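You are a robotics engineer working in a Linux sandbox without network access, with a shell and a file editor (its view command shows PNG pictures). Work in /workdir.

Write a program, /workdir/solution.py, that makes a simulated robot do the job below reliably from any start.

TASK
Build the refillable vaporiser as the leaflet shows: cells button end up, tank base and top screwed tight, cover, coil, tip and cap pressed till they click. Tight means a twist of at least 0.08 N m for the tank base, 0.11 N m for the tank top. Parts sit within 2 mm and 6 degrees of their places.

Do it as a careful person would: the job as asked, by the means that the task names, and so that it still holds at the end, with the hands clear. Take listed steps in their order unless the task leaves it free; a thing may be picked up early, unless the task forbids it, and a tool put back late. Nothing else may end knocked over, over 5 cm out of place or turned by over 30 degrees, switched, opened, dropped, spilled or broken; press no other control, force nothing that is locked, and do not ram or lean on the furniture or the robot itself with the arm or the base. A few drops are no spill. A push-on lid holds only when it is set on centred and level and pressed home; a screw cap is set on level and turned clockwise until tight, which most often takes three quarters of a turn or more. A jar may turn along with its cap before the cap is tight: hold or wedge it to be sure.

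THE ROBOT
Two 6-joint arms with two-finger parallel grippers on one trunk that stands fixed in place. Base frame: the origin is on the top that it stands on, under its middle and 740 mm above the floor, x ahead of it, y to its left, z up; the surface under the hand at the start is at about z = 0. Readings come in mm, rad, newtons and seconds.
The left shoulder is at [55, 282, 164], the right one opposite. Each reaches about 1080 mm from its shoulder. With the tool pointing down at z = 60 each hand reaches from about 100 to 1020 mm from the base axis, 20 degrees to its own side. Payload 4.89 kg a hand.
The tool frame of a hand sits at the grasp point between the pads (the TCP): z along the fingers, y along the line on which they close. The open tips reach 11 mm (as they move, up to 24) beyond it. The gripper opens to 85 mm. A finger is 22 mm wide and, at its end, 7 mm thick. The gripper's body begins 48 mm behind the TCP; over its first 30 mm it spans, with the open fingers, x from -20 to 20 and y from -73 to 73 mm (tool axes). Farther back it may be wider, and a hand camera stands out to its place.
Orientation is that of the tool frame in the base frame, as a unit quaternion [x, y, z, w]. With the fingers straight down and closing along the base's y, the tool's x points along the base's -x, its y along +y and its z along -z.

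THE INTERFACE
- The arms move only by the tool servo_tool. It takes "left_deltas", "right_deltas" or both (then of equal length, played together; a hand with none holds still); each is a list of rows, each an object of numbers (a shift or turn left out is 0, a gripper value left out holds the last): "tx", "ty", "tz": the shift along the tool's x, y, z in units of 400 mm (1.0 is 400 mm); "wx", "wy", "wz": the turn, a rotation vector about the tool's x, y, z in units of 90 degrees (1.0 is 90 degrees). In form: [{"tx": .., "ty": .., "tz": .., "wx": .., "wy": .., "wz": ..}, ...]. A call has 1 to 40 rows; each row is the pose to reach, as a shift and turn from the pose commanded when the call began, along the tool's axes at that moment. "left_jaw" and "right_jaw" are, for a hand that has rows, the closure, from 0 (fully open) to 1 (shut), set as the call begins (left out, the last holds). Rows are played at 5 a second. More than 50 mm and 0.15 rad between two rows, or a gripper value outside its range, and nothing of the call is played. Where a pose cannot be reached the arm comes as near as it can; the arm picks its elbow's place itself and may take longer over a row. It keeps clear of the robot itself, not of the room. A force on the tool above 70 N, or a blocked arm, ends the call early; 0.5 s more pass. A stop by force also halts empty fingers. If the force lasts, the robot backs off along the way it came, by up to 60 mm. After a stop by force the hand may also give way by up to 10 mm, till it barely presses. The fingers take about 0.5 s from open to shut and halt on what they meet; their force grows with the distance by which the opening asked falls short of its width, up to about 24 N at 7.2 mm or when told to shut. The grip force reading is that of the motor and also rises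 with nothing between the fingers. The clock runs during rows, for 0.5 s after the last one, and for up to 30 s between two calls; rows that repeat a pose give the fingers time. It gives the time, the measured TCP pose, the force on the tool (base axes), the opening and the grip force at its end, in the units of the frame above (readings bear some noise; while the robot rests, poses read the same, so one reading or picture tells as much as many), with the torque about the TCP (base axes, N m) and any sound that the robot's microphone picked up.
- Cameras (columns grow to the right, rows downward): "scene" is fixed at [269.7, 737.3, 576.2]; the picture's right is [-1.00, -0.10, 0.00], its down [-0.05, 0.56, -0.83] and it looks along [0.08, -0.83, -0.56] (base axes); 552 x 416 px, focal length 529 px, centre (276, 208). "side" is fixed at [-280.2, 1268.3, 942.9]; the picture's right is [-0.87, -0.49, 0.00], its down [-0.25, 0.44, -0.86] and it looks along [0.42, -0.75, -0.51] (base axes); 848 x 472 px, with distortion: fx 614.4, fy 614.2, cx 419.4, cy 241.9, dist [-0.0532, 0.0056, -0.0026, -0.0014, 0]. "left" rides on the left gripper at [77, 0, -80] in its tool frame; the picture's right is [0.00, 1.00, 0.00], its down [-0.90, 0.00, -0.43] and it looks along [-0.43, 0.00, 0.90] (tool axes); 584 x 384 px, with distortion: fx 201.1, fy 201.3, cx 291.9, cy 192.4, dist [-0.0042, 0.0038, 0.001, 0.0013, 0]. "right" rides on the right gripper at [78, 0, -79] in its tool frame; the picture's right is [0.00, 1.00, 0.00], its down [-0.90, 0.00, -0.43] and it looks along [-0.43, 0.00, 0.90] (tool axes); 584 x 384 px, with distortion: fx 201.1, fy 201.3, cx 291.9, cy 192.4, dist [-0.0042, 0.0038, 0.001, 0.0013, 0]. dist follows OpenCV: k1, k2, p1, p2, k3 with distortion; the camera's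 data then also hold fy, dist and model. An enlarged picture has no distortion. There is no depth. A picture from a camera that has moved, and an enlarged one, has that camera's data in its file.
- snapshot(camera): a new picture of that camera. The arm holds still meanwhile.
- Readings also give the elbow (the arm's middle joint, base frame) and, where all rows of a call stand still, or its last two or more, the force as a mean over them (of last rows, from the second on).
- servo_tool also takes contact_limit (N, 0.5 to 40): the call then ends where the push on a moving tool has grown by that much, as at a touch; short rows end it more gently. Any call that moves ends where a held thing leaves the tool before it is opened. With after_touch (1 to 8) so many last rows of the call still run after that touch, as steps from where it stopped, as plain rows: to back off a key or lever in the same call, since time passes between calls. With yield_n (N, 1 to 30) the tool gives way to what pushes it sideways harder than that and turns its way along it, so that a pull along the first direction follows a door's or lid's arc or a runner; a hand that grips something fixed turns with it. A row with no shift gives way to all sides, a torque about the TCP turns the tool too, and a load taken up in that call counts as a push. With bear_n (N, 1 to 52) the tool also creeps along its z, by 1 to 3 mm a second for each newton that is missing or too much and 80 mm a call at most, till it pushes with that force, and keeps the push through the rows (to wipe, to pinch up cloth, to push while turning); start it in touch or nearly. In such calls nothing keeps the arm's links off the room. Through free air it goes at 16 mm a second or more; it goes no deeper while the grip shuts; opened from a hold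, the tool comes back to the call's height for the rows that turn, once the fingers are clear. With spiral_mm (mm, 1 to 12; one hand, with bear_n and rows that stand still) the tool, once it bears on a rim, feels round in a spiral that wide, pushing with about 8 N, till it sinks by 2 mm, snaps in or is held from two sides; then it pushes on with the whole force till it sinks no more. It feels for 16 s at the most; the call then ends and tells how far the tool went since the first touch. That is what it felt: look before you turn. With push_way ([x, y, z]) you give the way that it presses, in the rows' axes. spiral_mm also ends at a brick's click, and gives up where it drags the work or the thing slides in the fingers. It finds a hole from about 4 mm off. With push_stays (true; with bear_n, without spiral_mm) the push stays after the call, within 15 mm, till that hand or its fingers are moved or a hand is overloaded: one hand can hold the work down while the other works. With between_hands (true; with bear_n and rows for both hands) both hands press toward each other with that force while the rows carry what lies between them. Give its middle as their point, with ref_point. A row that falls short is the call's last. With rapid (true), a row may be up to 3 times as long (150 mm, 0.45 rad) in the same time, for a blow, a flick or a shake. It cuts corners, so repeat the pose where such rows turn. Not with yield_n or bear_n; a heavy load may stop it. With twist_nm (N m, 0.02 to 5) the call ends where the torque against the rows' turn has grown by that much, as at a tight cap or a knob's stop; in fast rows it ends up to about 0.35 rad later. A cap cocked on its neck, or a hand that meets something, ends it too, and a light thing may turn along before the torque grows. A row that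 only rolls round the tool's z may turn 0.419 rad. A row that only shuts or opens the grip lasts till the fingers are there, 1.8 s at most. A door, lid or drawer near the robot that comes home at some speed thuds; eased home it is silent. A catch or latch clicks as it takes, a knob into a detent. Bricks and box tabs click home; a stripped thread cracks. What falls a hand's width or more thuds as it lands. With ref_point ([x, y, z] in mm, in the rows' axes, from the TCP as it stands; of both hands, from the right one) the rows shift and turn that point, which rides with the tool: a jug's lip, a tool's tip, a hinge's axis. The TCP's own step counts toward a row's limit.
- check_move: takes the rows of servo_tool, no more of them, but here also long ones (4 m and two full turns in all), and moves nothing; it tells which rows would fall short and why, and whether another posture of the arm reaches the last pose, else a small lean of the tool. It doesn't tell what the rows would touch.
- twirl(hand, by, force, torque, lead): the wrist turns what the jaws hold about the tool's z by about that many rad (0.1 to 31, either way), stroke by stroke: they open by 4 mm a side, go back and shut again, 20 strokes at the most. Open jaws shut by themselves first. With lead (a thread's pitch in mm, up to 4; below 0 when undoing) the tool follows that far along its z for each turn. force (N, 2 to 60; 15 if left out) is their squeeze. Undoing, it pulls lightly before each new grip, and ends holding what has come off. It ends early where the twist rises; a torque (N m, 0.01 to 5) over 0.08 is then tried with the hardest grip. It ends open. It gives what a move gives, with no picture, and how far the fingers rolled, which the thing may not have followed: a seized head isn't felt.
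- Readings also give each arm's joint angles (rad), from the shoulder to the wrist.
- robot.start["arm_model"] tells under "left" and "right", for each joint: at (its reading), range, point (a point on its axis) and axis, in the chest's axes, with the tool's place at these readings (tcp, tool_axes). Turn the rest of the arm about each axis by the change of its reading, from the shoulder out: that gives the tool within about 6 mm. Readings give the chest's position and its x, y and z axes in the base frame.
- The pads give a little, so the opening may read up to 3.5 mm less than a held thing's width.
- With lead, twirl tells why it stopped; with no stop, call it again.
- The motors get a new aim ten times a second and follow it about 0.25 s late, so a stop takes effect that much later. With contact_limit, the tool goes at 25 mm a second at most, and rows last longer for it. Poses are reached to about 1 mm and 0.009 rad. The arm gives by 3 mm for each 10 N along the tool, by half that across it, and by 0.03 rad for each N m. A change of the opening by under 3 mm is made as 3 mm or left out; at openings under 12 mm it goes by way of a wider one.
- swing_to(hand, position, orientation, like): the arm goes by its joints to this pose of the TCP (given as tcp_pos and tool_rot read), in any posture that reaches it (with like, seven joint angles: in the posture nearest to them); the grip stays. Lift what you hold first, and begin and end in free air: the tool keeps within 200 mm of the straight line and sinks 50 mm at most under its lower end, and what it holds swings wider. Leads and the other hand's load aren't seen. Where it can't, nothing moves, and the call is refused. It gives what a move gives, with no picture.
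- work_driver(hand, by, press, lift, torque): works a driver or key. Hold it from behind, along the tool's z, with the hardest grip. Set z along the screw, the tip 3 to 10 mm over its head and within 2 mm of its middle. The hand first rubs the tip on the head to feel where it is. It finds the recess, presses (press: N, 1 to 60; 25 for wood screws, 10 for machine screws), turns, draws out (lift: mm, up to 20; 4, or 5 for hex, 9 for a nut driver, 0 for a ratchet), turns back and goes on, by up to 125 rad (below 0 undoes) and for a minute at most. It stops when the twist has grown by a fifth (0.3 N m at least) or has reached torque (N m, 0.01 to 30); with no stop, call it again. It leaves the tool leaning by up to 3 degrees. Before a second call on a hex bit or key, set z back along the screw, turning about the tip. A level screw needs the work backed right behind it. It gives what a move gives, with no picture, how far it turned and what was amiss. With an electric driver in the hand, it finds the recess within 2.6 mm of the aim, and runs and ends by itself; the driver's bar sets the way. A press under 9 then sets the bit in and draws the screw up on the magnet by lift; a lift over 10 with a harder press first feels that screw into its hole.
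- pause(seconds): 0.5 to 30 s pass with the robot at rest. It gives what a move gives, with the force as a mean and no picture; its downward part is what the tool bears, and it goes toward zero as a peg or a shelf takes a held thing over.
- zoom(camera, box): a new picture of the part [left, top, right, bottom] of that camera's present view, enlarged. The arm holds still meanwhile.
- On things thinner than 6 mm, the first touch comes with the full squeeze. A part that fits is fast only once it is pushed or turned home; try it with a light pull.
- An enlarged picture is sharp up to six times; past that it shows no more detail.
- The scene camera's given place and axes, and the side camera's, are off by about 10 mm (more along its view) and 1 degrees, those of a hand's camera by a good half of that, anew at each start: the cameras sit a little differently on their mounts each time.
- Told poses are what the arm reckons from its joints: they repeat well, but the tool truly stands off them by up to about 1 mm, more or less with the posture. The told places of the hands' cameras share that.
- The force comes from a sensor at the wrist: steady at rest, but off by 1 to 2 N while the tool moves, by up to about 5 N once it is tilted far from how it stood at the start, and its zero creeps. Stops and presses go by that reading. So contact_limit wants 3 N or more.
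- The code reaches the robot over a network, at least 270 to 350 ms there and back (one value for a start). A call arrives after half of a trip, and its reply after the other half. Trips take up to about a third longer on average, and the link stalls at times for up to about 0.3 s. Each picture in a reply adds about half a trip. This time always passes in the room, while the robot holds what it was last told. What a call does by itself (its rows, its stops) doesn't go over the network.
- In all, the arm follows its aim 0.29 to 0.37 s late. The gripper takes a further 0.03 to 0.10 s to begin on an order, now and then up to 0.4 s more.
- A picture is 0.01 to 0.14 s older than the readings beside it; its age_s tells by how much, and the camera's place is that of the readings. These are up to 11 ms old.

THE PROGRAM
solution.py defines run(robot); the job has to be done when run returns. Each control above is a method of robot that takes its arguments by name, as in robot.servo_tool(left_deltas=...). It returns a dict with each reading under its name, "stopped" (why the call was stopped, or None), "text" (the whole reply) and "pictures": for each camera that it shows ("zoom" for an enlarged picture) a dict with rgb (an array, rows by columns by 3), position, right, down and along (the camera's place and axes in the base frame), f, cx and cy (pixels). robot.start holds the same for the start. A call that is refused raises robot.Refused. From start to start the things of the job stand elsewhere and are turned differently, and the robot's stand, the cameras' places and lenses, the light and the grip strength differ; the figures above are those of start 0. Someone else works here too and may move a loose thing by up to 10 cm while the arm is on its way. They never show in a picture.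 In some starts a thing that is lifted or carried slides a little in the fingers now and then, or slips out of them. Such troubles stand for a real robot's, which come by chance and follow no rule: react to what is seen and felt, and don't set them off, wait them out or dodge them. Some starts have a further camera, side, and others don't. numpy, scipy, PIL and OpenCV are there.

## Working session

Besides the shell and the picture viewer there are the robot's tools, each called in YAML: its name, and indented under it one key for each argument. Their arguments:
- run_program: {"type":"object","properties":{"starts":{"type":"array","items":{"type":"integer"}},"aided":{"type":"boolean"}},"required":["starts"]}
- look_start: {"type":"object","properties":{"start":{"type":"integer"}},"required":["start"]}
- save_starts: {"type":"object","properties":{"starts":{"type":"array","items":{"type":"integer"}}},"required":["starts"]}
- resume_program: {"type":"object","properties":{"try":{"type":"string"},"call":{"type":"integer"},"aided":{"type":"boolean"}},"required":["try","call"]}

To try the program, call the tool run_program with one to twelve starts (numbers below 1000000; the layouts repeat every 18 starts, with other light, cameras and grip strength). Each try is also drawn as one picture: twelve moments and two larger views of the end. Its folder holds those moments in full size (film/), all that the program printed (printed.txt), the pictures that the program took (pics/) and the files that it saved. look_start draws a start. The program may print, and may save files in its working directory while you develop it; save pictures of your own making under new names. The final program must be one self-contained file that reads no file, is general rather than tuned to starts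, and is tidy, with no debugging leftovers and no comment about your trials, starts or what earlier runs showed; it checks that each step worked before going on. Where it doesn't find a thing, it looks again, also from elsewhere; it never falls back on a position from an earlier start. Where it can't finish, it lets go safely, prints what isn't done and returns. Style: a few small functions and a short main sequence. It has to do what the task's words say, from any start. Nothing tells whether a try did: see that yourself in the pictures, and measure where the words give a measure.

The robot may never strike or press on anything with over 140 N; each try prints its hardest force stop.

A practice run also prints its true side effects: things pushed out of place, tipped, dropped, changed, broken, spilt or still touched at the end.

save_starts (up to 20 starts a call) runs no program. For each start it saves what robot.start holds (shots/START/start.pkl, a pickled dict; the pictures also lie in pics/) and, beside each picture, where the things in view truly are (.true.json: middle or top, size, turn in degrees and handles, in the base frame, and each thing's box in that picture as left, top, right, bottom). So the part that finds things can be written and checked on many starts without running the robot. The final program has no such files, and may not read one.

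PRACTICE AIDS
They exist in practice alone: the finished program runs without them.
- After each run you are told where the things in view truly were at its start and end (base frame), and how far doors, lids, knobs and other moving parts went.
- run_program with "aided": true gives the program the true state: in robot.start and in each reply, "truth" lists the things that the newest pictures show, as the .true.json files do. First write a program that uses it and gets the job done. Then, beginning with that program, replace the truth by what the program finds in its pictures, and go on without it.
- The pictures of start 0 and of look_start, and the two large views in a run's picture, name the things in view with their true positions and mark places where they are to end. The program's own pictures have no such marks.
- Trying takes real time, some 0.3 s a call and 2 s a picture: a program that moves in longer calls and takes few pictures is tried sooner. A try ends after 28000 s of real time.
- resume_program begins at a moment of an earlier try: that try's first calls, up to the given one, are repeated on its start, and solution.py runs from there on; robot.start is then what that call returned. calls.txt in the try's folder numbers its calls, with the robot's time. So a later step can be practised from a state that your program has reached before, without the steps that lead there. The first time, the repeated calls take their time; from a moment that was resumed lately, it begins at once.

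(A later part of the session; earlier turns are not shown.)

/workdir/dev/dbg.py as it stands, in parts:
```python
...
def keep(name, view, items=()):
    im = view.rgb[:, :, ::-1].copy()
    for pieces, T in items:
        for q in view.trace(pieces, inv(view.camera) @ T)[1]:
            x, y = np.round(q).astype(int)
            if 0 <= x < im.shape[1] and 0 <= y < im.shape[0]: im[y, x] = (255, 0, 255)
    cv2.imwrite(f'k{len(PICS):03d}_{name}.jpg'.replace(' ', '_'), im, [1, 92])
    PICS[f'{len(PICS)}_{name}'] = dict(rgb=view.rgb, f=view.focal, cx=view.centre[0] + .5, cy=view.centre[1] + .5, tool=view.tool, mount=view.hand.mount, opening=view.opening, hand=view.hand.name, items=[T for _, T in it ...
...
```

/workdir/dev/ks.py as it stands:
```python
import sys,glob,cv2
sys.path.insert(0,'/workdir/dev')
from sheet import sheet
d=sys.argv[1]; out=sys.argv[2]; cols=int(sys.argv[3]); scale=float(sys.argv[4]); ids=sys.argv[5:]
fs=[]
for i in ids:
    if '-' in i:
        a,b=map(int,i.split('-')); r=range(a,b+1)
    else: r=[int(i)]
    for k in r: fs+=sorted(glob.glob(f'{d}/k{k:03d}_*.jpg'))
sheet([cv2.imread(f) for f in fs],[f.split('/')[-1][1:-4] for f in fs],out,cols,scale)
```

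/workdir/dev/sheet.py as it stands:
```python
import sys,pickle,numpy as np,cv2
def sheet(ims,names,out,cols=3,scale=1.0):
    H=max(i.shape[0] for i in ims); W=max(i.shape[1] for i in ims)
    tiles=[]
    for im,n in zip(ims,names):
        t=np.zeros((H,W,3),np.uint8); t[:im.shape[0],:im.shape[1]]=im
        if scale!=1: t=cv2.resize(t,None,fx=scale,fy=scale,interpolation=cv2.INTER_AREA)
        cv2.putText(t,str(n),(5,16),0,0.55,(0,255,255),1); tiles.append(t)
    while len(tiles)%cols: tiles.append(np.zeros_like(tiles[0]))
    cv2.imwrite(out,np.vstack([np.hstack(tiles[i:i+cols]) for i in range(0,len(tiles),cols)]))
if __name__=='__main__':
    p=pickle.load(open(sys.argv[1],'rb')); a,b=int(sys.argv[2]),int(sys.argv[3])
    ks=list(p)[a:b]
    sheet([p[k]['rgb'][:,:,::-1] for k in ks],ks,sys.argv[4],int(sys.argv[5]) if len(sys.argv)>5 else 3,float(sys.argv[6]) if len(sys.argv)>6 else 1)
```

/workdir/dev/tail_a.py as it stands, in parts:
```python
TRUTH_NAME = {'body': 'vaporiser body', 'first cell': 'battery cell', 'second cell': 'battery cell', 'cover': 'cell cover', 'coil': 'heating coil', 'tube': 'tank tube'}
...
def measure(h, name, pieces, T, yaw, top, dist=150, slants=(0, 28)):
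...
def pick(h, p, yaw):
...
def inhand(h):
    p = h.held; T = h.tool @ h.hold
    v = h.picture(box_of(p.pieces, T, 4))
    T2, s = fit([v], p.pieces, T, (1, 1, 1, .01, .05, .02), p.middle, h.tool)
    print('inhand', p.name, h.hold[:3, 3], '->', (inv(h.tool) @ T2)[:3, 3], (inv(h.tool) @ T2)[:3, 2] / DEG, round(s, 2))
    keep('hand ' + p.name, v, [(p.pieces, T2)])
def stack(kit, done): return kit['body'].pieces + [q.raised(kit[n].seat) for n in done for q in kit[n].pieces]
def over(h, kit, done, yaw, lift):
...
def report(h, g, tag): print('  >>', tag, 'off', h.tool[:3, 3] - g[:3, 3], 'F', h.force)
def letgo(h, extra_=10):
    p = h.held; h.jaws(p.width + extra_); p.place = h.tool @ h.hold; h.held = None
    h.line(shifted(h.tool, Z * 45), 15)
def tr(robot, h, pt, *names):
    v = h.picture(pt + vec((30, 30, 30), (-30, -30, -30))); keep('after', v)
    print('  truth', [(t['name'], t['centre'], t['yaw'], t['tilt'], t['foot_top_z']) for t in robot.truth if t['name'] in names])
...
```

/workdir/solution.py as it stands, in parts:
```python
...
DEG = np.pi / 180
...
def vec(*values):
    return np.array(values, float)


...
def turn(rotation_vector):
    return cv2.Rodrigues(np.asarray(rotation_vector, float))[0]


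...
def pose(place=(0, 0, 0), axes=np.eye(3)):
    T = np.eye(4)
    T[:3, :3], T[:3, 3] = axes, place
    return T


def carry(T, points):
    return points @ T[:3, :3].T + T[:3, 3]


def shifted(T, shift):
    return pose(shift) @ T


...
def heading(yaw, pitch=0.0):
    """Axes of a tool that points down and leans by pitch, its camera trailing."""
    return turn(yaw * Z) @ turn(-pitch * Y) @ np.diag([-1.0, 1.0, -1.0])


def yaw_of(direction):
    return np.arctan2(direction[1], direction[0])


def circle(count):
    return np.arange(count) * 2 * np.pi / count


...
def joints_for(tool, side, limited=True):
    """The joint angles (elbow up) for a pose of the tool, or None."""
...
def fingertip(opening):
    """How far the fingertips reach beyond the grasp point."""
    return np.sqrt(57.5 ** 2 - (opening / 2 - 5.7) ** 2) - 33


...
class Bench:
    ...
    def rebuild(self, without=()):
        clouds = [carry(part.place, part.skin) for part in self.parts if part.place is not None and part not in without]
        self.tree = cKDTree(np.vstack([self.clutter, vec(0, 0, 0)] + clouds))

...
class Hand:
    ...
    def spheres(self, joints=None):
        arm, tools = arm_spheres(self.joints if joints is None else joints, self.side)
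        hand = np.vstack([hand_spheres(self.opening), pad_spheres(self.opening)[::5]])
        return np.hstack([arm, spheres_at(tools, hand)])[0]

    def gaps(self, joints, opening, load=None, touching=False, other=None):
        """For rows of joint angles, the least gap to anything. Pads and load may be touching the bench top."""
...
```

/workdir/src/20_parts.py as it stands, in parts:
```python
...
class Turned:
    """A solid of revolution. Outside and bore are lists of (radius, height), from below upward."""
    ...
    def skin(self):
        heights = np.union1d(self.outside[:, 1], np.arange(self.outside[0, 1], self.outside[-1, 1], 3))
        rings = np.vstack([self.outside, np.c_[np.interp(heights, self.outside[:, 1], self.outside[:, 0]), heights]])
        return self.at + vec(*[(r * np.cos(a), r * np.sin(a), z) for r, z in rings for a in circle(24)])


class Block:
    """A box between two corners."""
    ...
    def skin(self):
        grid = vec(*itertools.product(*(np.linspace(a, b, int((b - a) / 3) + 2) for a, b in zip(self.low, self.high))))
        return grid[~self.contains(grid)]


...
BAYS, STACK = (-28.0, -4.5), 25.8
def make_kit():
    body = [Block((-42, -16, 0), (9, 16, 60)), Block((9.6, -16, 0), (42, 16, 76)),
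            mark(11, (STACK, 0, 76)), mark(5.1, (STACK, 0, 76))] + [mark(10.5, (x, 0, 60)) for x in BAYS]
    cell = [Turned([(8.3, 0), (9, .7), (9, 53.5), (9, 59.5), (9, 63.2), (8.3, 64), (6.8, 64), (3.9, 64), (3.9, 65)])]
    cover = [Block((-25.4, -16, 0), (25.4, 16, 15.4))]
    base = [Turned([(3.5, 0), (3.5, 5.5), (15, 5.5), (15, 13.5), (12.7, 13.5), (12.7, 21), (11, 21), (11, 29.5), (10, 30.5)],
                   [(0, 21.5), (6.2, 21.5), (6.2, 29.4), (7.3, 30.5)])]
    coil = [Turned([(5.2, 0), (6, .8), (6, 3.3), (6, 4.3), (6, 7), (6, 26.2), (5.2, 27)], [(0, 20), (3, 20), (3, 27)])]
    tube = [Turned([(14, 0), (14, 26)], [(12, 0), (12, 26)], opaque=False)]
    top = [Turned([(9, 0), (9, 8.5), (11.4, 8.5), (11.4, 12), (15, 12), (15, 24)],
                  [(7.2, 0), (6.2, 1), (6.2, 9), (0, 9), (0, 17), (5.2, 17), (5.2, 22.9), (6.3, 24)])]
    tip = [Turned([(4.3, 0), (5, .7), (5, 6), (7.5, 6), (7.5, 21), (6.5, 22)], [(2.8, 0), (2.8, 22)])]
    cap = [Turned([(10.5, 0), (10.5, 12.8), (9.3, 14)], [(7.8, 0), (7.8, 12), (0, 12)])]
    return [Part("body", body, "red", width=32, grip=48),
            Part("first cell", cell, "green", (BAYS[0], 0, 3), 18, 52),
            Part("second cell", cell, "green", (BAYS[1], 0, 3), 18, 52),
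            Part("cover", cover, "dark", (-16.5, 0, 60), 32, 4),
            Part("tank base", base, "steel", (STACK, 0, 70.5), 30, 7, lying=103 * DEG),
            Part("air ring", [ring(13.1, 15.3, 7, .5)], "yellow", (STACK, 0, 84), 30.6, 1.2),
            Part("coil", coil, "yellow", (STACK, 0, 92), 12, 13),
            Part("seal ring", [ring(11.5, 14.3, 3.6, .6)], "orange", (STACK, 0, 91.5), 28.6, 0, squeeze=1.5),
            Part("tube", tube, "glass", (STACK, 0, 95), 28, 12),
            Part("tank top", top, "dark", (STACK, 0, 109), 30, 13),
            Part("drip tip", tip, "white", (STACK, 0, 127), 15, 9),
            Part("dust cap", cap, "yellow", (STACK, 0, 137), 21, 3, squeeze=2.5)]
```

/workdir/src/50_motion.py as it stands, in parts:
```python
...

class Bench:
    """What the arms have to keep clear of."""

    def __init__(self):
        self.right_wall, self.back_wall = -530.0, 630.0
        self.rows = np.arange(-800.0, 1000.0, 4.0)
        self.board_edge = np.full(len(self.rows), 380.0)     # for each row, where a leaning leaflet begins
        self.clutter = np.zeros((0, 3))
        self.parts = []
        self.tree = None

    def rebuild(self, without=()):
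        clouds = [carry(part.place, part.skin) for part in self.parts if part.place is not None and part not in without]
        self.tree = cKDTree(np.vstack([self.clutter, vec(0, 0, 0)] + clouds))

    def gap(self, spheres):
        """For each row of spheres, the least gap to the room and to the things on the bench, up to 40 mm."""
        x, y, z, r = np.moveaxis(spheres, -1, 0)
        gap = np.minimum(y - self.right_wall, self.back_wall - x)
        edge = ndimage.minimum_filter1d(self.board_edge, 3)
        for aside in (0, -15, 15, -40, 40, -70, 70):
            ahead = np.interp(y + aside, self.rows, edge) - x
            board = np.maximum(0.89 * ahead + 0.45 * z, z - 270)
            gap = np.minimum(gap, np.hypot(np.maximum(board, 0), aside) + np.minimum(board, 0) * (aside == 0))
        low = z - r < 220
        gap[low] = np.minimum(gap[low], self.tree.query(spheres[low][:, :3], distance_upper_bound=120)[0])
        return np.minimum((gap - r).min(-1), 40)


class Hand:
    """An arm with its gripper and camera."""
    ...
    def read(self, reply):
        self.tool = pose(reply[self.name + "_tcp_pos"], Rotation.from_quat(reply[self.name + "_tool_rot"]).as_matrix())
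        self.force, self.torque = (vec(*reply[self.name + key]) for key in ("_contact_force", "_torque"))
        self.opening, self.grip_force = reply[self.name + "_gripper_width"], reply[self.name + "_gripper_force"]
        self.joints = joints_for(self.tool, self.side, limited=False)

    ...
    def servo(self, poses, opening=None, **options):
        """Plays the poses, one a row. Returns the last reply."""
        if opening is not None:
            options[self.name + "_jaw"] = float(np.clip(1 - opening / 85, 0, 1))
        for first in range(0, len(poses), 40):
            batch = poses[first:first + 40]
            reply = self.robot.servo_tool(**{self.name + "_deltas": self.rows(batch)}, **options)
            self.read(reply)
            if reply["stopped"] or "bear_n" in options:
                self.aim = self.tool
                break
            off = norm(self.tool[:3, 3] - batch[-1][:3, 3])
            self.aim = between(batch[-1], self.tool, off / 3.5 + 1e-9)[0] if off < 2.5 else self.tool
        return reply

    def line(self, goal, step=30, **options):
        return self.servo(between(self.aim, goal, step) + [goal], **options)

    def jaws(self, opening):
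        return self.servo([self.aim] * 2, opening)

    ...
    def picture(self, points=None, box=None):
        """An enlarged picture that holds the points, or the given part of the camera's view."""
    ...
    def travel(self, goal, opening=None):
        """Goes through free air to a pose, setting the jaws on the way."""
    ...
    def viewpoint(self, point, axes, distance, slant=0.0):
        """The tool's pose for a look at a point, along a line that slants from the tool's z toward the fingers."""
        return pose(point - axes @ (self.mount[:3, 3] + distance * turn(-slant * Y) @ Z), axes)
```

View /workdir/pics/a.png

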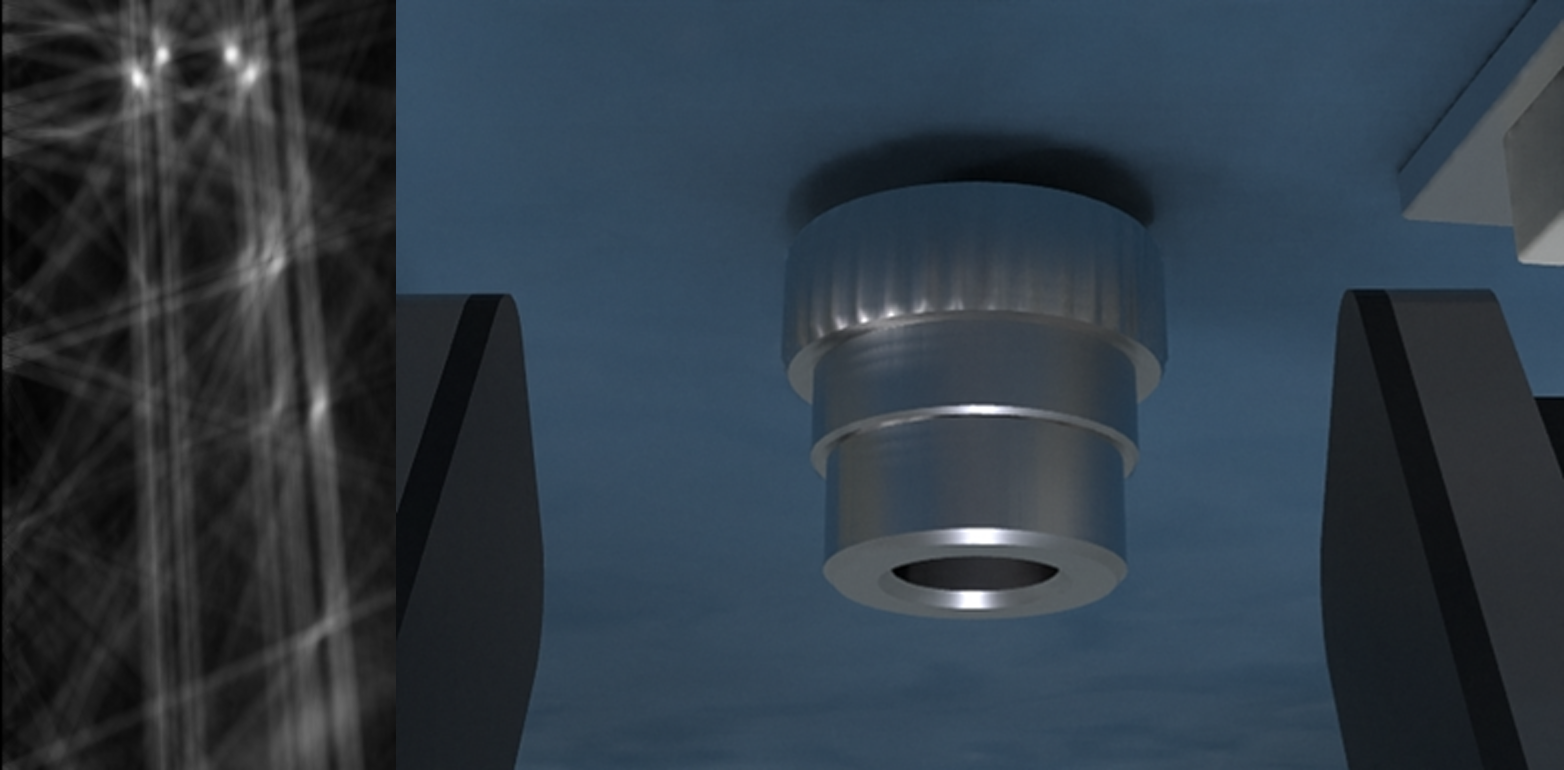

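```bash
cd /workdir && python3 - <<'EOF'
s=open('src/20_parts.py').read()
s=s.replace("""    base = [Turned([(3.5, 0), (3.5, 5.5), (15, 5.5), (15, 13.5), (12.7, 13.5), (12.7, 21), (11, 21), (11, 29.5), (10, 30.5)],
                   [(0, 21.5), (6.2, 21.5), (6.2, 29.4), (7.3, 30.5)])]""","""    base = [Turned([(3.5, 0), (3.5, 4.5), (15, 4.5), (15, 14), (14.5, 14.5), (12.5, 14.5), (12.5, 21.1), (11.4, 21.5),
                    (11.4, 29.6), (10.5, 30.5)], [(0, 19), (6.2, 19), (6.2, 29.4), (7.3, 30.5)])]""")
s=s.replace("(BAYS[0], 0, 3)","(BAYS[0], 0, 6.3)").replace("(BAYS[1], 0, 3)","(BAYS[1], 0, 6.3)")
s=s.replace("(STACK, 0, 70.5), 30, 7,","(STACK, 0, 71.5), 25, 15.5,").replace("(STACK, 0, 84)","(STACK, 0, 86)").replace("(STACK, 0, 91.5)","(STACK, 0, 93)").replace("(STACK, 0, 92)","(STACK, 0, 90.5)").replace("(STACK, 0, 95)","(STACK, 0, 96.6)")
open('src/20_parts.py','w').write(s)
s=open('src/50_motion.py').read()
s=s.replace("""            if reply["stopped"] or "bear_n" in options:
                self.aim = self.tool
                break
""","""            if reply["stopped"]:
                self.aim = self.tool
                break
            if "bear_n" in options:
                self.aim = self.tool @ pose(GIVE * options["bear_n"] * Z)
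                break
""").replace("class Bench:","GIVE = 0.3      # mm by which the arm gives along the tool for each newton\n\n\nclass Bench:")
open('src/50_motion.py','w').write(s)
EOF
cat > dev/tail_b.py <<'EOF'
MOUNT_L = np.array([[-0.00863278441908728, -0.9010968478056021, -0.43353194335363715, 73.76897002875317], [0.9999407044966815, -0.004901110770323684, -0.009724536179024718, 2.727346003607795], [0.00663796082044082, -0.4335901866832606, 0.901085727047167, -77.2404063479533], [0.0, 0.0, 0.0, 1.0]])
def spin(h, by, step=.1, **o):
    n = int(abs(by) / step + .5)
    return h.servo([h.aim @ pose((0, 0, 0), turn(Z * by * k / n)) for k in range(1, n + 1)], **o)
START = {'air ring': ((334, -79, 17.5), -90, 0), 'seal ring': ((334, -131, 15.8), -90, 0), 'tube': ((470, 67, 13), 0, 0), 'coil': ((300, 27, 6), -60, 90), 'tank top': ((574, -209, 12), 0, 0), 'drip tip': ((364, 141, 7.5), -123, 90), 'dust cap': ((274, -237, 7), 0, 0)}
def reseed(robot, body, done):
    bench = Bench(); kit = {p.name: p for p in make_kit()}; bench.parts = list(kit.values())
    for n, (c, yaw, tilt) in START.items():
        R = turn(yaw * DEG * Z) @ turn(tilt * DEG * Y); kit[n].place = pose(vec(*c) - R @ kit[n].middle, R)
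    kit['body'].place = pose((body[0], body[1], 0), turn(body[2] * DEG * Z))
    for n in done: kit[n].place = kit['body'].place @ pose(kit[n].seat)
    ax, ay = 334, -79
    boxes = [((ax - 20, ay - 85, 0), (ax + 20, ay + 35, 3)), ((ax + 40, ay - 110, 0), (ax + 80, ay + 60, 14)), ((ax + 30, ay + 255, 0), (ax + 68, ay + 360, 24)), ((ax + 30, ay + 450, 0), (ax + 70, ay + 600, 122))]
    bench.clutter = np.vstack([Block(*b).skin() for b in boxes])
    bench.right_wall, bench.back_wall = ay - 455, ax + 400
    bench.board_edge[:] = 2000; bench.board_edge[(bench.rows > -175) & (bench.rows < 900)] = 512
    L, R = Hand(robot, 'left', bench), Hand(robot, 'right', bench); L.other, R.other = R, L; L.mount = MOUNT_L
    return bench, kit, L, R
def settle(h, goal): h.servo([shifted(h.aim, (goal[:3, 3] - h.tool[:3, 3]) * .5)] * 2) if norm((goal - h.tool)[:2, 3]) > .8 else 0; print('   settle', goal[:3, 3] - h.tool[:3, 3])
def sideview(h, kit, done, yaw=-72):
    b = kit['body']; top = carry(b.place, vec(STACK, 0, 105))
    for y, pitch, sl in [(yaw + 80, 35, 35), (yaw, 15, 25)]:
        h.travel(h.viewpoint(top, heading(y * DEG, pitch * DEG), 200, sl * DEG), 85)
        keep('side', h.picture(top + vec((30, 30, 45), (-30, -30, -35), (30, -30, 45), (-30, 30, -35))), [(stack(kit, done), b.place)])
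def upend(h, p, robot):
    a = p.place[:3, 2]; yaw = yaw_of(a); sign = -1
    if np.cos(yaw + 1) < 0: yaw += np.pi; sign = 1
    p.place = measure(h, p.name, p.pieces, p.place, yaw, carry(p.place, p.middle)); a = p.place[:3, 2]; yaw = yaw_of(-sign * a)
    pitch = (35 if sign > 0 else -55) * DEG; R = heading(yaw, pitch)
    corner = carry(p.place, Z * (p.height - 8)) * (1, 1, 0) + Z * (0.3)
    g = pose(corner - R @ vec(sign * 11, 0, fingertip(p.width)), R)
    h.travel(shifted(g, Z * 45), p.width + 10)
    h.line(g, 10, contact_limit=5); h.jaws(p.width - 9)
    h.held, h.hold, p.place = p, inv(h.tool) @ p.place, None; h.hold[1, 3] = 0
    h.line(shifted(g, Z * 45), 12); inhand(h)
    R2 = heading(yaw, pitch - sign * 90 * DEG); g2 = pose(corner * (1, 1, 0) - R2 @ h.hold[:3, 3], R2)
    print('upright?', (g2 @ h.hold)[:3, 2], g2[:3, 3])
    h.travel(shifted(g2, Z * 25)); inhand(h)
    h.line(shifted(g2, Z * 4), 8); h.line(shifted(g2, -Z * 3), 1, contact_limit=3); report(h, g2, 'stand')
    h.jaws(p.width + 10); p.place = pose(carry(h.tool, h.hold[:3, 3]) * (1, 1, 0)); h.held = None
    h.line(shifted(h.tool, Z * 50), 12); tr(robot, h, p.place[:3, 3], TRUTH_NAME.get(p.name, p.name))
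def push(h, g, forces):
    for f in forces:
        r = h.servo([h.aim] * 8, bear_n=f); report(h, g, f)
        if 'heard' in r['text']: break
    h.line(h.tool)
EOF
cat > dev/x3.py <<'EOF'
def go(robot):
    done = ['first cell', 'second cell', 'cover', 'tank base']
    bench, kit, h, R = reseed(robot, (266, 114, -72), done); yaw = -72 * DEG
    h.jaws(42); h.line(shifted(h.tool, Z * 50))
    def T(n): tr(robot, h, carry(kit['body'].place, kit[n].seat), TRUTH_NAME.get(n, n), 'vaporiser body')
    pick(h, kit['air ring'], -10 * DEG)
    g = over(h, kit, done, yaw, 19)
    h.line(shifted(g, -2 * Z), 2, contact_limit=4); report(h, g, 'down')
    push(h, g, [6]); letgo(h, 8); done.append('air ring'); T('air ring')
    upend(h, kit['coil'], robot)
    pick(h, kit['coil'], -60 * DEG)
    g = over(h, kit, done, yaw, 15)
    h.line(shifted(g, -2 * Z), 2, contact_limit=4); report(h, g, 'down')
    push(h, g, [8, 14, 20, 28, 36]); letgo(h, 8); done.append('coil'); T('coil')
    sideview(h, kit, done)
    pick(h, kit['seal ring'], -10 * DEG)
    g = over(h, kit, done, yaw, 30)
    h.line(shifted(g, -2 * Z), 2, contact_limit=3); report(h, g, 'down')
    letgo(h, 8); done.append('seal ring'); T('seal ring')
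    sideview(h, kit, done)
EOF
cat src/*.py dev/dbg.py dev/tail_a.py dev/tail_b.py dev/x3.py > solution.py
```

```text
(no output)
```

resume_program:
  try: "011_start2"
  call: 148
  aided: true

```text
start 2: the program ran to its end; ended at 438 s after 91 calls; force stops 0; side effects: none; picture: runs/013_start2/film.png
truly, at the start (base frame, mm): vaporiser body middle [256.0, 112.0, 38.0], turned -58.0 degrees; battery cell middle [272.0, 200.0, 33.0], turned 115.0 degrees; battery cell middle [408.0, 95.0, 33.0], turned -95.0 degrees; air ring middle [334.0, -79.0, 17.0], turned -90.0 degrees; seal ring middle [334.0, -131.0, 16.0], turned -90.0 degrees; tank tube middle [470.0, 67.0, 13.0], turned -39.0 degrees; cell cover middle [447.0, -12.0, 8.0], turned 94.0 degrees; tank base middle [353.0, -220.0, 15.0], turned -71.0 degrees; heating coil middle [300.0, 27.0, 6.0], turned -60.0 degrees; tank top middle [574.0, -209.0, 12.0], turned -86.0 degrees; drip tip middle [364.0, 141.0, 8.0], turned -123.0 degrees; dust cap middle [274.0, -237.0, 7.0], turned 28.0 degrees; leaflet middle [614.0, 41.0, 133.0], turned -89.0 degrees; dosing plunger middle [384.0, 406.0, 63.0], turned -90.0 degrees; dosing plunger middle [384.0, 450.0, 63.0], turned -90.0 degrees; dosing plunger middle [384.0, 494.0, 63.0], turned -90.0 degrees
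truly, at the end (base frame, mm): vaporiser body middle [266.0, 114.0, 38.0], turned -71.0 degrees; air ring middle [275.0, 90.0, 89.0], turned -152.0 degrees; seal ring middle [275.0, 90.0, 95.0], turned -151.0 degrees; tank tube middle [470.0, 67.0, 13.0], turned -39.0 degrees; cell cover middle [261.0, 129.0, 68.0], turned 108.0 degrees; tank base middle [275.0, 90.0, 87.0], turned -83.0 degrees; heating coil middle [294.0, 37.0, 6.0], turned 120.0 degrees; tank top middle [574.0, -209.0, 12.0], turned -86.0 degrees; drip tip middle [364.0, 141.0, 8.0], turned -123.0 degrees; dust cap middle [274.0, -237.0, 7.0], turned 28.0 degrees; dosing plunger middle [384.0, 406.0, 63.0], turned -90.0 degrees; thumb nut middle [294.0, 415.0, 9.0], turned -90.0 degrees; dosing plunger middle [384.0, 450.0, 63.0], turned -90.0 degrees; leaflet middle [614.0, 41.0, 133.0], turned -89.0 degrees; dosing plunger middle [384.0, 494.0, 63.0], turned -90.0 degrees
} p [191.7, 75.2, 153.0] F [-2.8, -0.2, 0.1] T [0.06, -0.31, 0.04] w 85.3 0.1 
   #67 t397.6 l servo14 {'left_jaw': 0.0} p [259.0, 123.8, 202.7] F [-0.2, 1.7, -1.3] T [-0.28, -0.03, -0.02] w 85.3 0.1 
   #69 t401.5 l servo12  p [405.6, -146.7, 89.9] F [-0.5, -0.4, -0.2] T [0.05, -0.03, 0.03] w 85.3 0.0 
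   #71 t403.9 l servo5  p [337.2, -134.4, 72.7] F [-0.4, 0.1, -0.5] T [0.0, -0.04, 0.01] w 85.3 0.0 
measure seal ring [ 334. -131.   14.] -> [ 334.14 -130.76   15.81] yaw -92.4 0.73 0.68
   #73 t406.4 l servo2 {'left_jaw': 0.522} p [333.7, -130.6, 73.2] F [0.1, 0.3, -0.7] T [-0.03, 0.04, 0.01] w 41.2 0.1 
   #74 t408.1 l servo4  p [333.6, -130.6, 39.1] F [-0.4, 0.7, -0.4] T [-0.1, -0.04, 0.03] w 41.2 0.0 
   settle [ 0.54 -0.16  0.56]
   #75 t409.6 l servo2 {'left_jaw': 0.681} p [333.6, -130.6, 39.2] F [-0.8, -0.6, 0.4] T [-0.01, -0.02, 0.01] w 27.9 3.1 
   #76 t411.5 l servo5  p [333.7, -130.7, 85.0] F [-0.5, 0.4, -0.3] T [-0.05, -0.05, 0.01] w 27.9 3.0 
   #77 t414.5 l servo10  p [294.3, 19.6, 215.1] F [0.1, -0.1, -0.5] T [0.03, 0.02, 0.02] w 27.9 3.0 
   #79 t417.1 l servo6  p [268.6, 97.5, 195.0] F [-0.4, 0.3, 0.0] T [-0.05, -0.04, 0.01] w 27.9 2.7 
measure stack [265.38 114.55   0.48] -> [266.52 113.52   0.12] yaw -71.4 0.6 0.65
   #81 t419.6 l servo3  p [274.7, 89.9, 171.3] F [-0.5, 0.5, 0.0] T [-0.08, -0.06, 0.03] w 27.9 2.9 
inhand seal ring [-0.74  0.   23.39] -> [-0.48  0.48 23.53] [ -1.42   0.06 -57.28] 0.72
   #83 t421.6 l servo3  p [274.9, 90.4, 146.7] F [0.1, 0.4, -0.2] T [-0.06, 0.03, 0.02] w 27.9 3.2 
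   settle [-0.39 -0.63 -0.19]
   #84 t425.9 l servo18 {'contact_limit': 3} p [274.9, 90.0, 118.1] F [0.1, -0.5, -0.5] T [0.01, 0.03, 0.03] w 27.9 3.5 stopped in row 17 (left hand): the force on the tool changed by as much as was asked; the commanded pose now lies on the row's line, as far along as the tool got
  >> down off [0.39 0.23 1.59] F [ 0.1 -0.5 -0.5]
   #85 t427.4 l servo2 {'left_jaw': 0.569} p [274.9, 90.0, 118.1] F [0.1, 0.1, -0.2] T [-0.01, 0.02, 0.03] w 36.8 0.1 
   #86 t429.3 l servo5  p [274.6, 90.4, 163.4] F [-0.1, 0.2, -1.1] T [-0.04, 0.0, 0.01] w 36.8 0.0 
  truth [('vaporiser body', [266.0, 114.0, 38.0], -71.0, 0, [0.0, 76.0]), ('seal ring', [275.0, 90.0, 95.0], -151.0, 1, [93.0, 97.0])]
   #88 t433.5 l servo14 {'left_jaw': 0.0} p [192.9, 74.3, 152.2] F [-3.0, -0.5, -0.4] T [0.09, -0.37, 0.06] w 85.3 0.2 
   #90 t437.6 l servo13 {'left_jaw': 0.0} p [259.9, 123.6, 202.9] F [0.1, 1.9, -1.1] T [-0.29, -0.01, -0.04] w 85.3 0.0
```

```bash
cd /workdir && head -75 runs/013_start2/printed.txt | cut -c1-260; ls runs/013_start2; python3 dev/ks.py runs/013_start2 pics/a.png 4 .75 0-15
```

```text
   #1 t282.8 l servo2 {'left_jaw': 0.506} p [272.3, 88.1, 99.9] F [-0.6, 0.1, -0.4] T [0.0, -0.07, 0.01] w 42.4 0.0 
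   #2 t284.3 l servo3  p [272.0, 88.2, 149.3] F [0.3, -0.3, -0.7] T [0.04, 0.06, 0.01] w 42.4 0.1 
   #3 t289.1 l servo19  p [406.3, -94.5, 93.4] F [-0.2, 0.5, -0.8] T [-0.07, 0.0, 0.02] w 42.4 0.1 
   #5 t291.4 l servo5  p [336.6, -81.5, 76.1] F [0.0, -0.1, -0.5] T [0.03, 0.02, 0.01] w 42.4 0.1 
measure air ring [334. -79.  14.] -> [334.43 -78.7   13.64] yaw -89.9 0.7 0.56
   #7 t293.3 l servo2 {'left_jaw': 0.499} p [334.6, -78.4, 74.0] F [0.0, -0.4, -0.1] T [0.07, 0.02, 0.03] w 42.4 0.1 
   #8 t295.0 l servo4  p [334.4, -78.3, 38.6] F [0.1, 0.2, 0.0] T [-0.04, 0.03, 0.03] w 42.4 0.0 
   settle [ 0.03 -0.4  -0.06]
   #9 t297.1 l servo2 {'left_jaw': 0.746} p [334.4, -78.3, 39.0] F [-0.3, -0.1, -0.1] T [0.03, -0.04, 0.02] w 30.0 44.6 
   #10 t299.1 l servo5  p [334.4, -79.1, 83.4] F [-0.4, 0.2, -0.8] T [-0.04, -0.03, -0.01] w 30.0 44.1 
   #11 t302.3 l servo11  p [293.7, 18.1, 199.4] F [0.0, 0.2, -0.8] T [-0.02, 0.02, 0.01] w 30.0 44.1 
   #13 t304.9 l servo6  p [268.4, 96.8, 179.3] F [0.0, -0.1, -0.5] T [0.01, 0.0, 0.02] w 30.0 43.8 
measure stack [266. 114.   0.] -> [265.91 114.05   0.32] yaw -72.5 0.61 0.69
   #15 t307.2 l servo3  p [273.6, 89.2, 155.5] F [-0.7, 0.0, -0.6] T [-0.02, -0.07, 0.03] w 30.0 44.6 
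inhand air ring [-0.03  0.   25.36] -> [-0.95  0.31 25.83] [  0.42   0.37 -57.29] 0.56
   #17 t309.2 l servo3  p [273.6, 89.5, 130.4] F [-0.1, 0.3, -0.5] T [-0.05, 0.0, 0.02] w 30.0 44.9 
   settle [ 0.08 -0.02  0.28]
   #18 t311.9 l servo12 {'contact_limit': 4} p [273.2, 89.1, 117.0] F [0.3, 0.4, -0.8] T [-0.03, 0.02, 0.02] w 30.0 43.9 stopped in row 9 (left hand): the force on the tool changed by as much as was asked; the commanded pose now lies on the row's line, as far 
  >> down off [-0.48 -0.38  5.32] F [ 0.3  0.4 -0.8]
   #19 t314.4 l servo8 {'bear_n': 6} p [273.4, 89.2, 111.2] F [-1.4, 0.6, 6.5] T [0.09, -0.08, 0.04] w 30.0 44.4 
  >> 6 off [-0.28 -0.28 -0.48] F [-1.4  0.6  6.5]
   #20 t315.7 l servo2  p [273.4, 89.2, 111.3] F [-0.2, -0.2, 0.9] T [0.03, 0.02, 0.03] w 30.0 44.3 
   #21 t317.2 l servo2 {'left_jaw': 0.546} p [273.4, 89.2, 111.2] F [0.0, -0.5, 0.2] T [0.07, 0.02, 0.02] w 38.9 0.1 
   #22 t318.9 l servo4  p [273.5, 89.3, 156.3] F [-0.2, 0.2, -1.0] T [-0.03, -0.02, 0.0] w 39.3 0.0 
  truth [('vaporiser body', [266.0, 114.0, 38.0], -72.0, 0, [0.0, 76.0]), ('air ring', [273.0, 89.0, 89.0], -153.0, 0, [86.0, 93.0])]
   #24 t321.7 l servo7  p [334.7, -38.4, 79.1] F [0.3, 0.1, -0.3] T [-0.01, 0.06, 0.02] w 39.3 0.0 
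   #26 t323.9 l servo4  p [299.6, 22.6, 60.9] F [0.0, 0.0, -0.7] T [0.0, 0.0, 0.01] w 38.9 0.1 
measure coil [293.25  38.69   6.  ] -> [296.52  34.73   5.58] yaw 100.0 0.22 0.19
   #28 t327.4 l servo10 {'left_jaw': 0.741} p [313.2, 6.8, 68.8] F [-1.3, -2.0, -0.7] T [0.22, 0.03, -0.16] w 22.1 0.1 
   #29 t330.3 l servo6 {'contact_limit': 5} p [313.6, 6.5, 23.2] F [-1.5, -2.6, -0.3] T [0.21, -0.01, -0.2] w 22.1 0.1 
   #30 t331.8 l servo2 {'left_jaw': 0.965} p [313.6, 6.5, 23.2] F [-1.3, -2.5, -0.3] T [0.22, 0.0, -0.17] w 2.1 0.1 
   #31 t333.7 l servo5  p [313.0, 6.7, 68.5] F [-1.5, -2.7, -0.7] T [0.27, 0.01, -0.21] w 2.1 0.0 
inhand coil [ 4.49  0.   37.13] -> [ 4.2  -0.13 36.88] [-32.34  -0.21 -47.3 ] 0.04
upright? [-0. -0.  1.] [297.22  33.54  32.99]
   #33 t338.9 l servo18  p [297.3, 32.9, 62.0] F [1.6, 1.6, 10.3] T [0.09, 0.08, -0.17] w 2.1 0.1 
inhand coil [ 4.49  0.   37.13] -> [ 4.72 -0.08 37.28] [-32.73  -0.2  -47.02] 0.11
   #35 t341.2 l servo5  p [302.5, 30.6, 55.7] F [-7.1, 2.2, 26.1] T [2.29, 1.07, 0.2] w 2.1 0.0 
   #36 t342.7 l servo28 {'contact_limit': 3} p [302.1, 30.7, 54.8] F [-1.8, 3.8, -1.4] T [-0.55, -0.32, -0.06] w 2.1 0.1 stopped in row 3 (left hand): the force on the tool changed by as much as was asked; the commanded pose now lies on the row's line, as far 
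  >> stand off [ 4.88 -2.84 21.81] F [-1.8  3.8 -1.4]
   #37 t344.2 l servo2 {'left_jaw': 0.741} p [302.3, 31.0, 55.9] F [-0.6, 2.5, -1.5] T [-0.44, -0.2, -0.09] w 22.1 0.1 
   #38 t346.3 l servo6  p [302.0, 31.2, 106.8] F [-0.9, 4.0, -1.5] T [-0.56, -0.21, -0.14] w 22.1 0.0 
  truth [('heating coil', [294.0, 37.0, 6.0], 120.0, 90, [-2.0, 14.0])]
   #40 t349.2 l servo7  p [347.2, -47.6, 102.3] F [-0.3, 0.4, -0.5] T [-0.05, -0.02, 0.02] w 22.1 0.1 
   #42 t351.4 l servo4  p [311.7, 12.6, 81.3] F [0.2, 0.0, -0.1] T [-0.01, 0.04, 0.02] w 22.1 0.0 
measure coil [312.4   17.04   0.  ] -> [307.89  20.79   0.09] yaw -0.0 0.05 0.03
   #44 t353.2 l servo2 {'left_jaw': 0.718} p [308.1, 21.0, 80.9] F [-0.2, -0.3, -1.3] T [0.05, -0.02, 0.01] w 25.2 0.1 
   #45 t354.9 l servo4  p [308.4, 20.8, 37.7] F [-0.3, 0.1, -0.3] T [-0.02, -0.03, 0.03] w 25.2 0.0 
   settle [-0.51 -0.01 -0.11]
   #46 t356.6 l servo2 {'left_jaw': 0.965} p [308.1, 21.2, 36.8] F [-0.4, 0.1, -0.2] T [-0.03, -0.03, 0.03] w 2.1 0.0 
   #47 t358.5 l servo5  p [307.9, 20.7, 82.2] F [-0.6, 0.3, -0.8] T [-0.03, -0.07, 0.01] w 2.1 0.1 
   #48 t360.7 l servo6  p [293.1, 18.3, 200.1] F [-0.6, 0.2, -0.5] T [-0.03, -0.07, 0.0] w 2.1 0.2 
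   #50 t363.2 l servo6  p [268.5, 96.3, 179.5] F [-0.1, 0.2, -0.5] T [-0.03, 0.01, 0.01] w 2.1 0.0 
measure stack [265.91 114.05   0.32] -> [265.38 114.55   0.48] yaw -72.1 0.64 0.68
   #52 t365.5 l servo2  p [273.4, 89.7, 167.5] F [-0.7, 0.4, -0.2] T [-0.06, -0.09, 0.02] w 2.1 0.0 
inhand coil [-0.15  0.   36.71] -> [ 0.5   1.33 36.88] [ -1.43  -0.1  -57.28] 0.09
   #54 t367.5 l servo3  p [273.5, 90.6, 142.7] F [-0.5, 0.3, 0.2] T [-0.04, -0.06, 0.03] w 2.1 0.1 
   settle [-0.23 -0.46 -0.  ]
   #55 t370.6 l servo10 {'contact_limit': 4} p [273.9, 89.7, 126.4] F [-0.6, -0.4, 0.8] T [0.05, -0.06, 0.03] w 2.1 0.2 stopped in row 10 (left hand): the force on the tool changed by as much as was asked; the commanded pose now lies on the row's line, as far 
  >> down off [ 0.63 -0.44 -1.3 ] F [-0.6 -0.4  0.8]
   #56 t373.1 l servo8 {'bear_n': 8} p [274.1, 89.6, 126.3] F [-1.8, 1.1, 6.3] T [0.02, -0.02, 0.04] w 2.3 0.6 
  >> 8 off [ 0.83 -0.54 -1.4 ] F [-1.8  1.1  6.3]
   #57 t375.6 l servo8 {'bear_n': 14} p [274.2, 89.4, 126.3] F [-3.1, 2.0, 14.1] T [0.06, 0.03, 0.04] w 2.3 0.5 
  >> 14 off [ 0.93 -0.74 -1.4 ] F [-3.1  2.  14.1]
   #58 t378.1 l servo8 {'bear_n': 20} p [274.4, 89.4, 126.3] F [-4.4, 0.9, 19.0] T [-0.03, 0.16, -0.01] w 1.7 2.4 
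  >> 20 off [ 1.13 -0.74 -1.4 ] F [-4.4  0.9 19. ]
   #59 t381.2 l servo8 {'bear_n': 28} p [273.5, 88.8, 126.0] F [-6.1, 0.6, 26.3] T [-0.04, 0.19, 0.08] w 0.0 8.4 
  >> 28 off [ 0.23 -1.34 -1.7 ] F [-6.1  0.6 26.3]
   #60 t383.7 l servo8 {'bear_n': 36} p [274.3, 88.5, 126.0] F [-8.1, 2.1, 35.3] T [0.13, 0.28, 0.13] w 0.0 35.0 
  >> 36 off [ 1.03 -1.64 -1.7 ] F [-8.1  2.1 35.3]
   #61 t385.1 l servo2  p [273.6, 88.8, 126.0] F [-1.4, -1.4, 5.3] T [-0.01, 0.02, 0.05] w 0.0 35.1 
   #62 t387.0 l servo2 {'left_jaw': 0.765} p [273.8, 88.7, 126.2] F [-0.5, 0.0, -0.1] T [0.0, -0.06, 0.01] w 20.4 0.0 
   #63 t389.1 l servo5  p [273.3, 90.0, 168.9] F [0.0, 0.3, -0.9] T [-0.04, 0.0, 0.0] w 20.4 0.0 
  truth [('vaporiser body', [266.0, 114.0, 38.0], -71.0, 0, [0.0, 76.0]), ('heating coil', [294.0, 37.0, 6.0], 120.0, 90, [-2.0, 14.0])]
   #65 t393.3 l servo14 {'left_jaw': 0.0} p [191.7, 75.2, 153.0] F [-2.8, -0.2, 0.1] T [0.06, -0.31, 0.04] w 85.3 0.1 
   #67 t397.6 l servo14 {'left_jaw': 0.0} p [259.0, 123.8, 202.7] F [-0.2, 1.7, -1.3] T [-0.28, -0.03, -0.02] w 85.3 0.1 
calls.txt
film
film.png
k000_air_ring.jpg
k001_air_ring.jpg
k002_stack.jpg
k003_stack.jpg
k004_hand_air_ring.jpg
k005_after.jpg
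k006_coil.jpg
k007_coil.jpg
k008_hand_coil.jpg
k009_hand_coil.jpg
k010_after.jpg
k011_coil.jpg
k012_coil.jpg
k013_stack.jpg
k014_stack.jpg
k015_hand_coil.jpg
k016_after.jpg
k017_side.jpg
k018_side.jpg
k019_seal_ring.jpg
k020_seal_ring.jpg
k021_stack.jpg
k022_stack.jpg
k023_hand_seal_ring.jpg
k024_after.jpg
k025_side.jpg
k026_side.jpg
pics
pics.pkl
printed.txt
solution.py
```

View /workdir/pics/a.png

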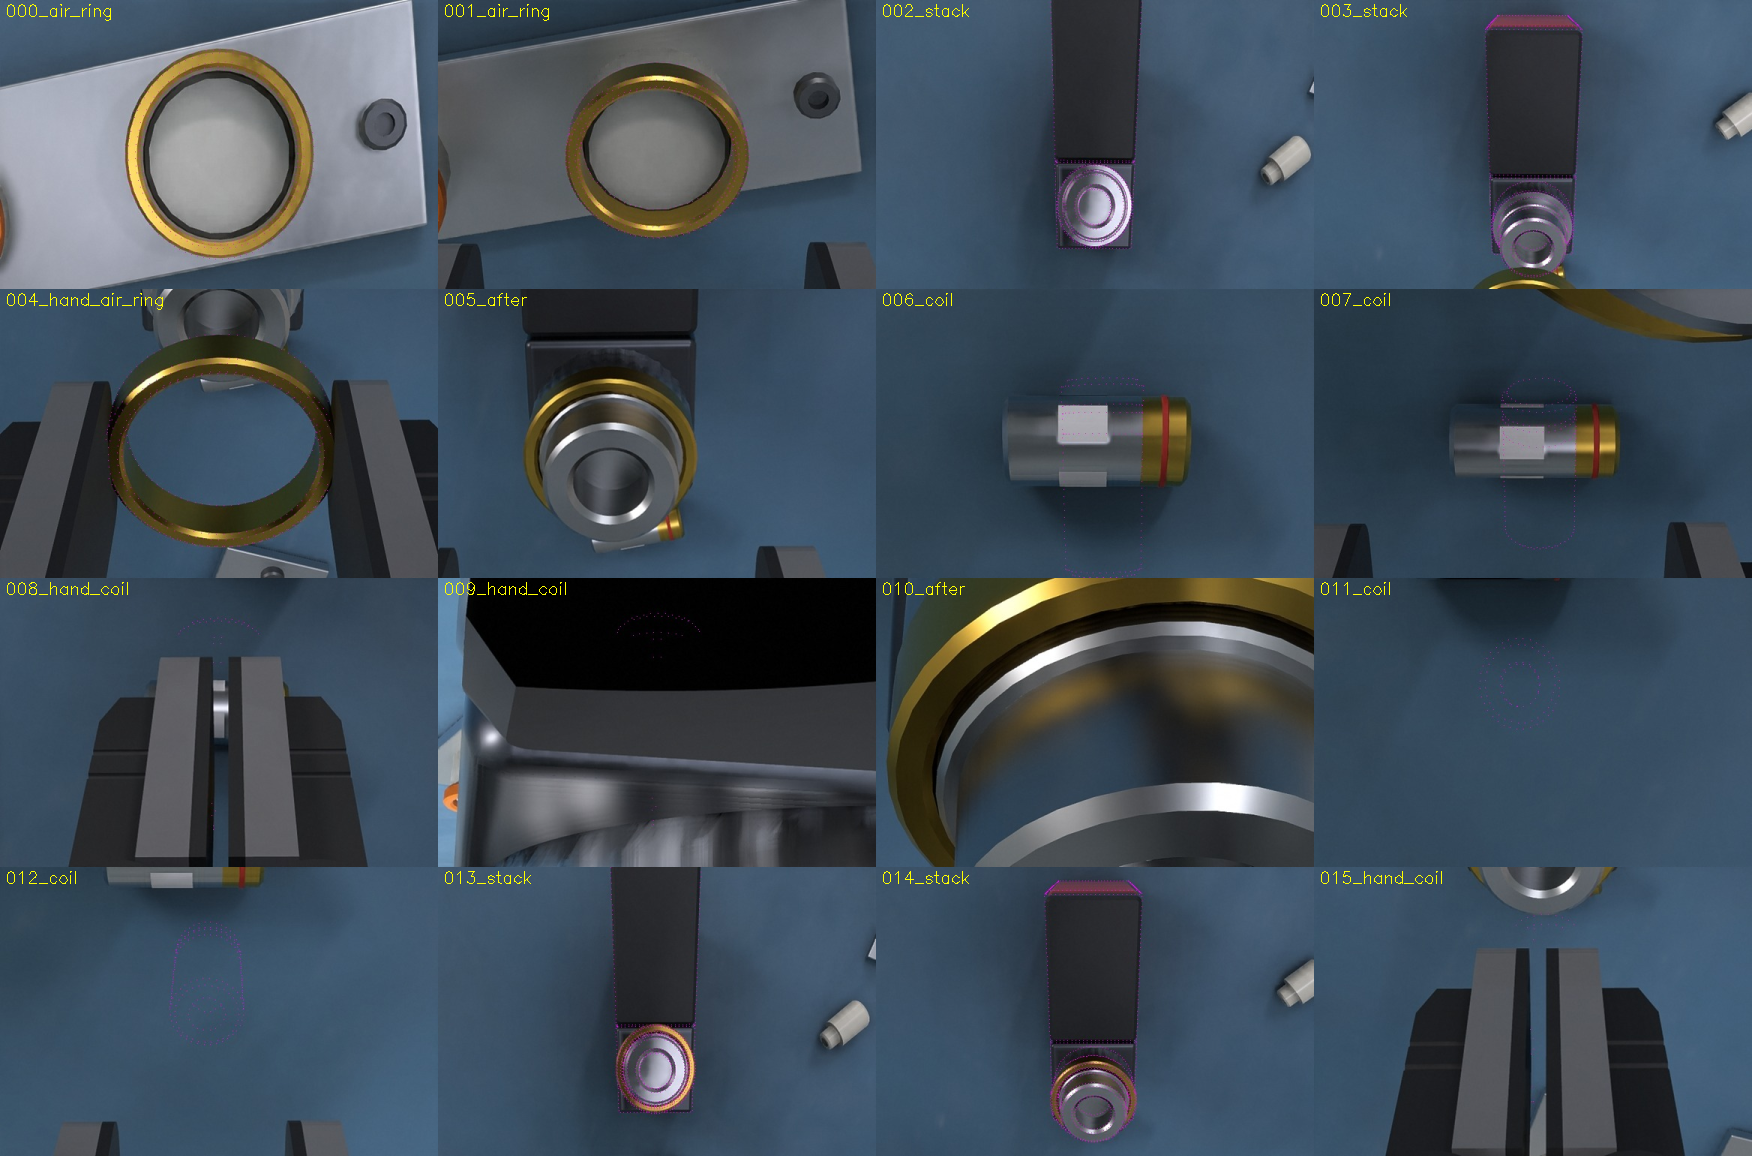

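```bash
cd /workdir && python3 - <<'EOF'
s=open('dev/tail_b.py').read()
s=s.replace("((300, 27, 6), -60, 90)","((300, 27, 6), -150, 90)").replace("((364, 141, 7.5), -123, 90)","((364, 141, 7.5), 58, 90)")
a=s.index('def upend'); b=s.index('def push')
s=s[:a]+'''def room(h, T, opening, load=None):
    j = joints_for(T, h.side)
    return -99 if j is None else h.gaps(j[None], opening, load, touching=True, other=h.other.spheres())[0]
def upend(h, p, robot, spot):
    p.place = measure(h, p.name, p.pieces, p.place, -60 * DEG, carry(p.place, p.middle)); a = p.place[:3, 2]
    h.bench.rebuild([p]); c = []
    for sign in (1, -1):
        yaw = yaw_of(-sign * a); pitch = (35 if sign > 0 else -55) * DEG; R = heading(yaw, pitch)
        corner = carry(p.place, Z * (p.height - 8)) * (1, 1, 0) + Z * (0.3)
        g = pose(corner - R @ vec(sign * 11, 0, fingertip(p.width)), R); c.append((room(h, g, p.width + 10), sign, pitch, g))
    print([x[:2] for x in c]); _, sign, pitch, g = max(c, key=lambda x: x[0])
    h.travel(shifted(g, Z * 45), p.width + 10)
    h.line(g, 10, contact_limit=5); h.jaws(p.width - 9)
    h.held, h.hold, p.place = p, inv(h.tool) @ p.place, None; h.hold[1, 3] = 0
    h.line(shifted(g, Z * 45), 12); inhand(h)
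    c = []
    for yaw in circle(12):
        R2 = heading(yaw, pitch - sign * 90 * DEG); g2 = pose(spot - R2 @ h.hold[:3, 3], R2); c.append((room(h, g2, p.width + 10) - abs(yaw - yaw_of(g[:3, 1]) + np.pi / 2) * .1, g2))
    print([round(x[0]) for x in c]); g2 = max(c, key=lambda x: x[0])[1]
    print('upright?', (g2 @ h.hold)[:3, 2], g2[:3, 3])
    h.travel(shifted(g2, Z * 25)); inhand(h)
    h.line(shifted(g2, Z * 4), 8); h.line(shifted(g2, -Z * 3), 1, contact_limit=3); report(h, g2, 'stand')
    h.jaws(p.width + 10); p.place = pose(carry(h.tool, h.hold[:3, 3]) * (1, 1, 0)); h.held = None
    h.line(shifted(h.tool, Z * 50), 12); tr(robot, h, p.place[:3, 3], TRUTH_NAME.get(p.name, p.name))
'''+s[b:]
open('dev/tail_b.py','w').write(s)
EOF
cat > dev/x3.py <<'EOF'
def go(robot):
    done = ['first cell', 'second cell', 'cover', 'tank base', 'air ring']
    bench, kit, h, R = reseed(robot, (266, 114, -72), done); yaw = -72 * DEG
    def T(n): tr(robot, h, carry(kit['body'].place, kit[n].seat), TRUTH_NAME.get(n, n), 'vaporiser body')
    upend(h, kit['coil'], robot, vec(400, 10, 0))
    pick(h, kit['coil'], -60 * DEG)
    g = over(h, kit, done, yaw, 15)
    h.line(shifted(g, -2 * Z), 2, contact_limit=4); report(h, g, 'down')
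    push(h, g, [8, 14, 20, 28, 36]); letgo(h, 8); done.append('coil'); T('coil')
    sideview(h, kit, done)
    pick(h, kit['seal ring'], -10 * DEG)
    g = over(h, kit, done, yaw, 30)
    h.line(shifted(g, -2 * Z), 2, contact_limit=3); report(h, g, 'down')
    letgo(h, 8); done.append('seal ring'); T('seal ring')
    pick(h, kit['tube'], -60 * DEG)
    g = over(h, kit, done, yaw, 26)
    h.line(shifted(g, -2 * Z), 2, contact_limit=3); report(h, g, 'down')
    push(h, g, [6])
    letgo(h, 8); done.append('tube'); T('tube')
    sideview(h, kit, done)
EOF
cat src/*.py dev/dbg.py dev/tail_a.py dev/tail_b.py dev/x3.py > solution.py
```

```text
(no output)
```

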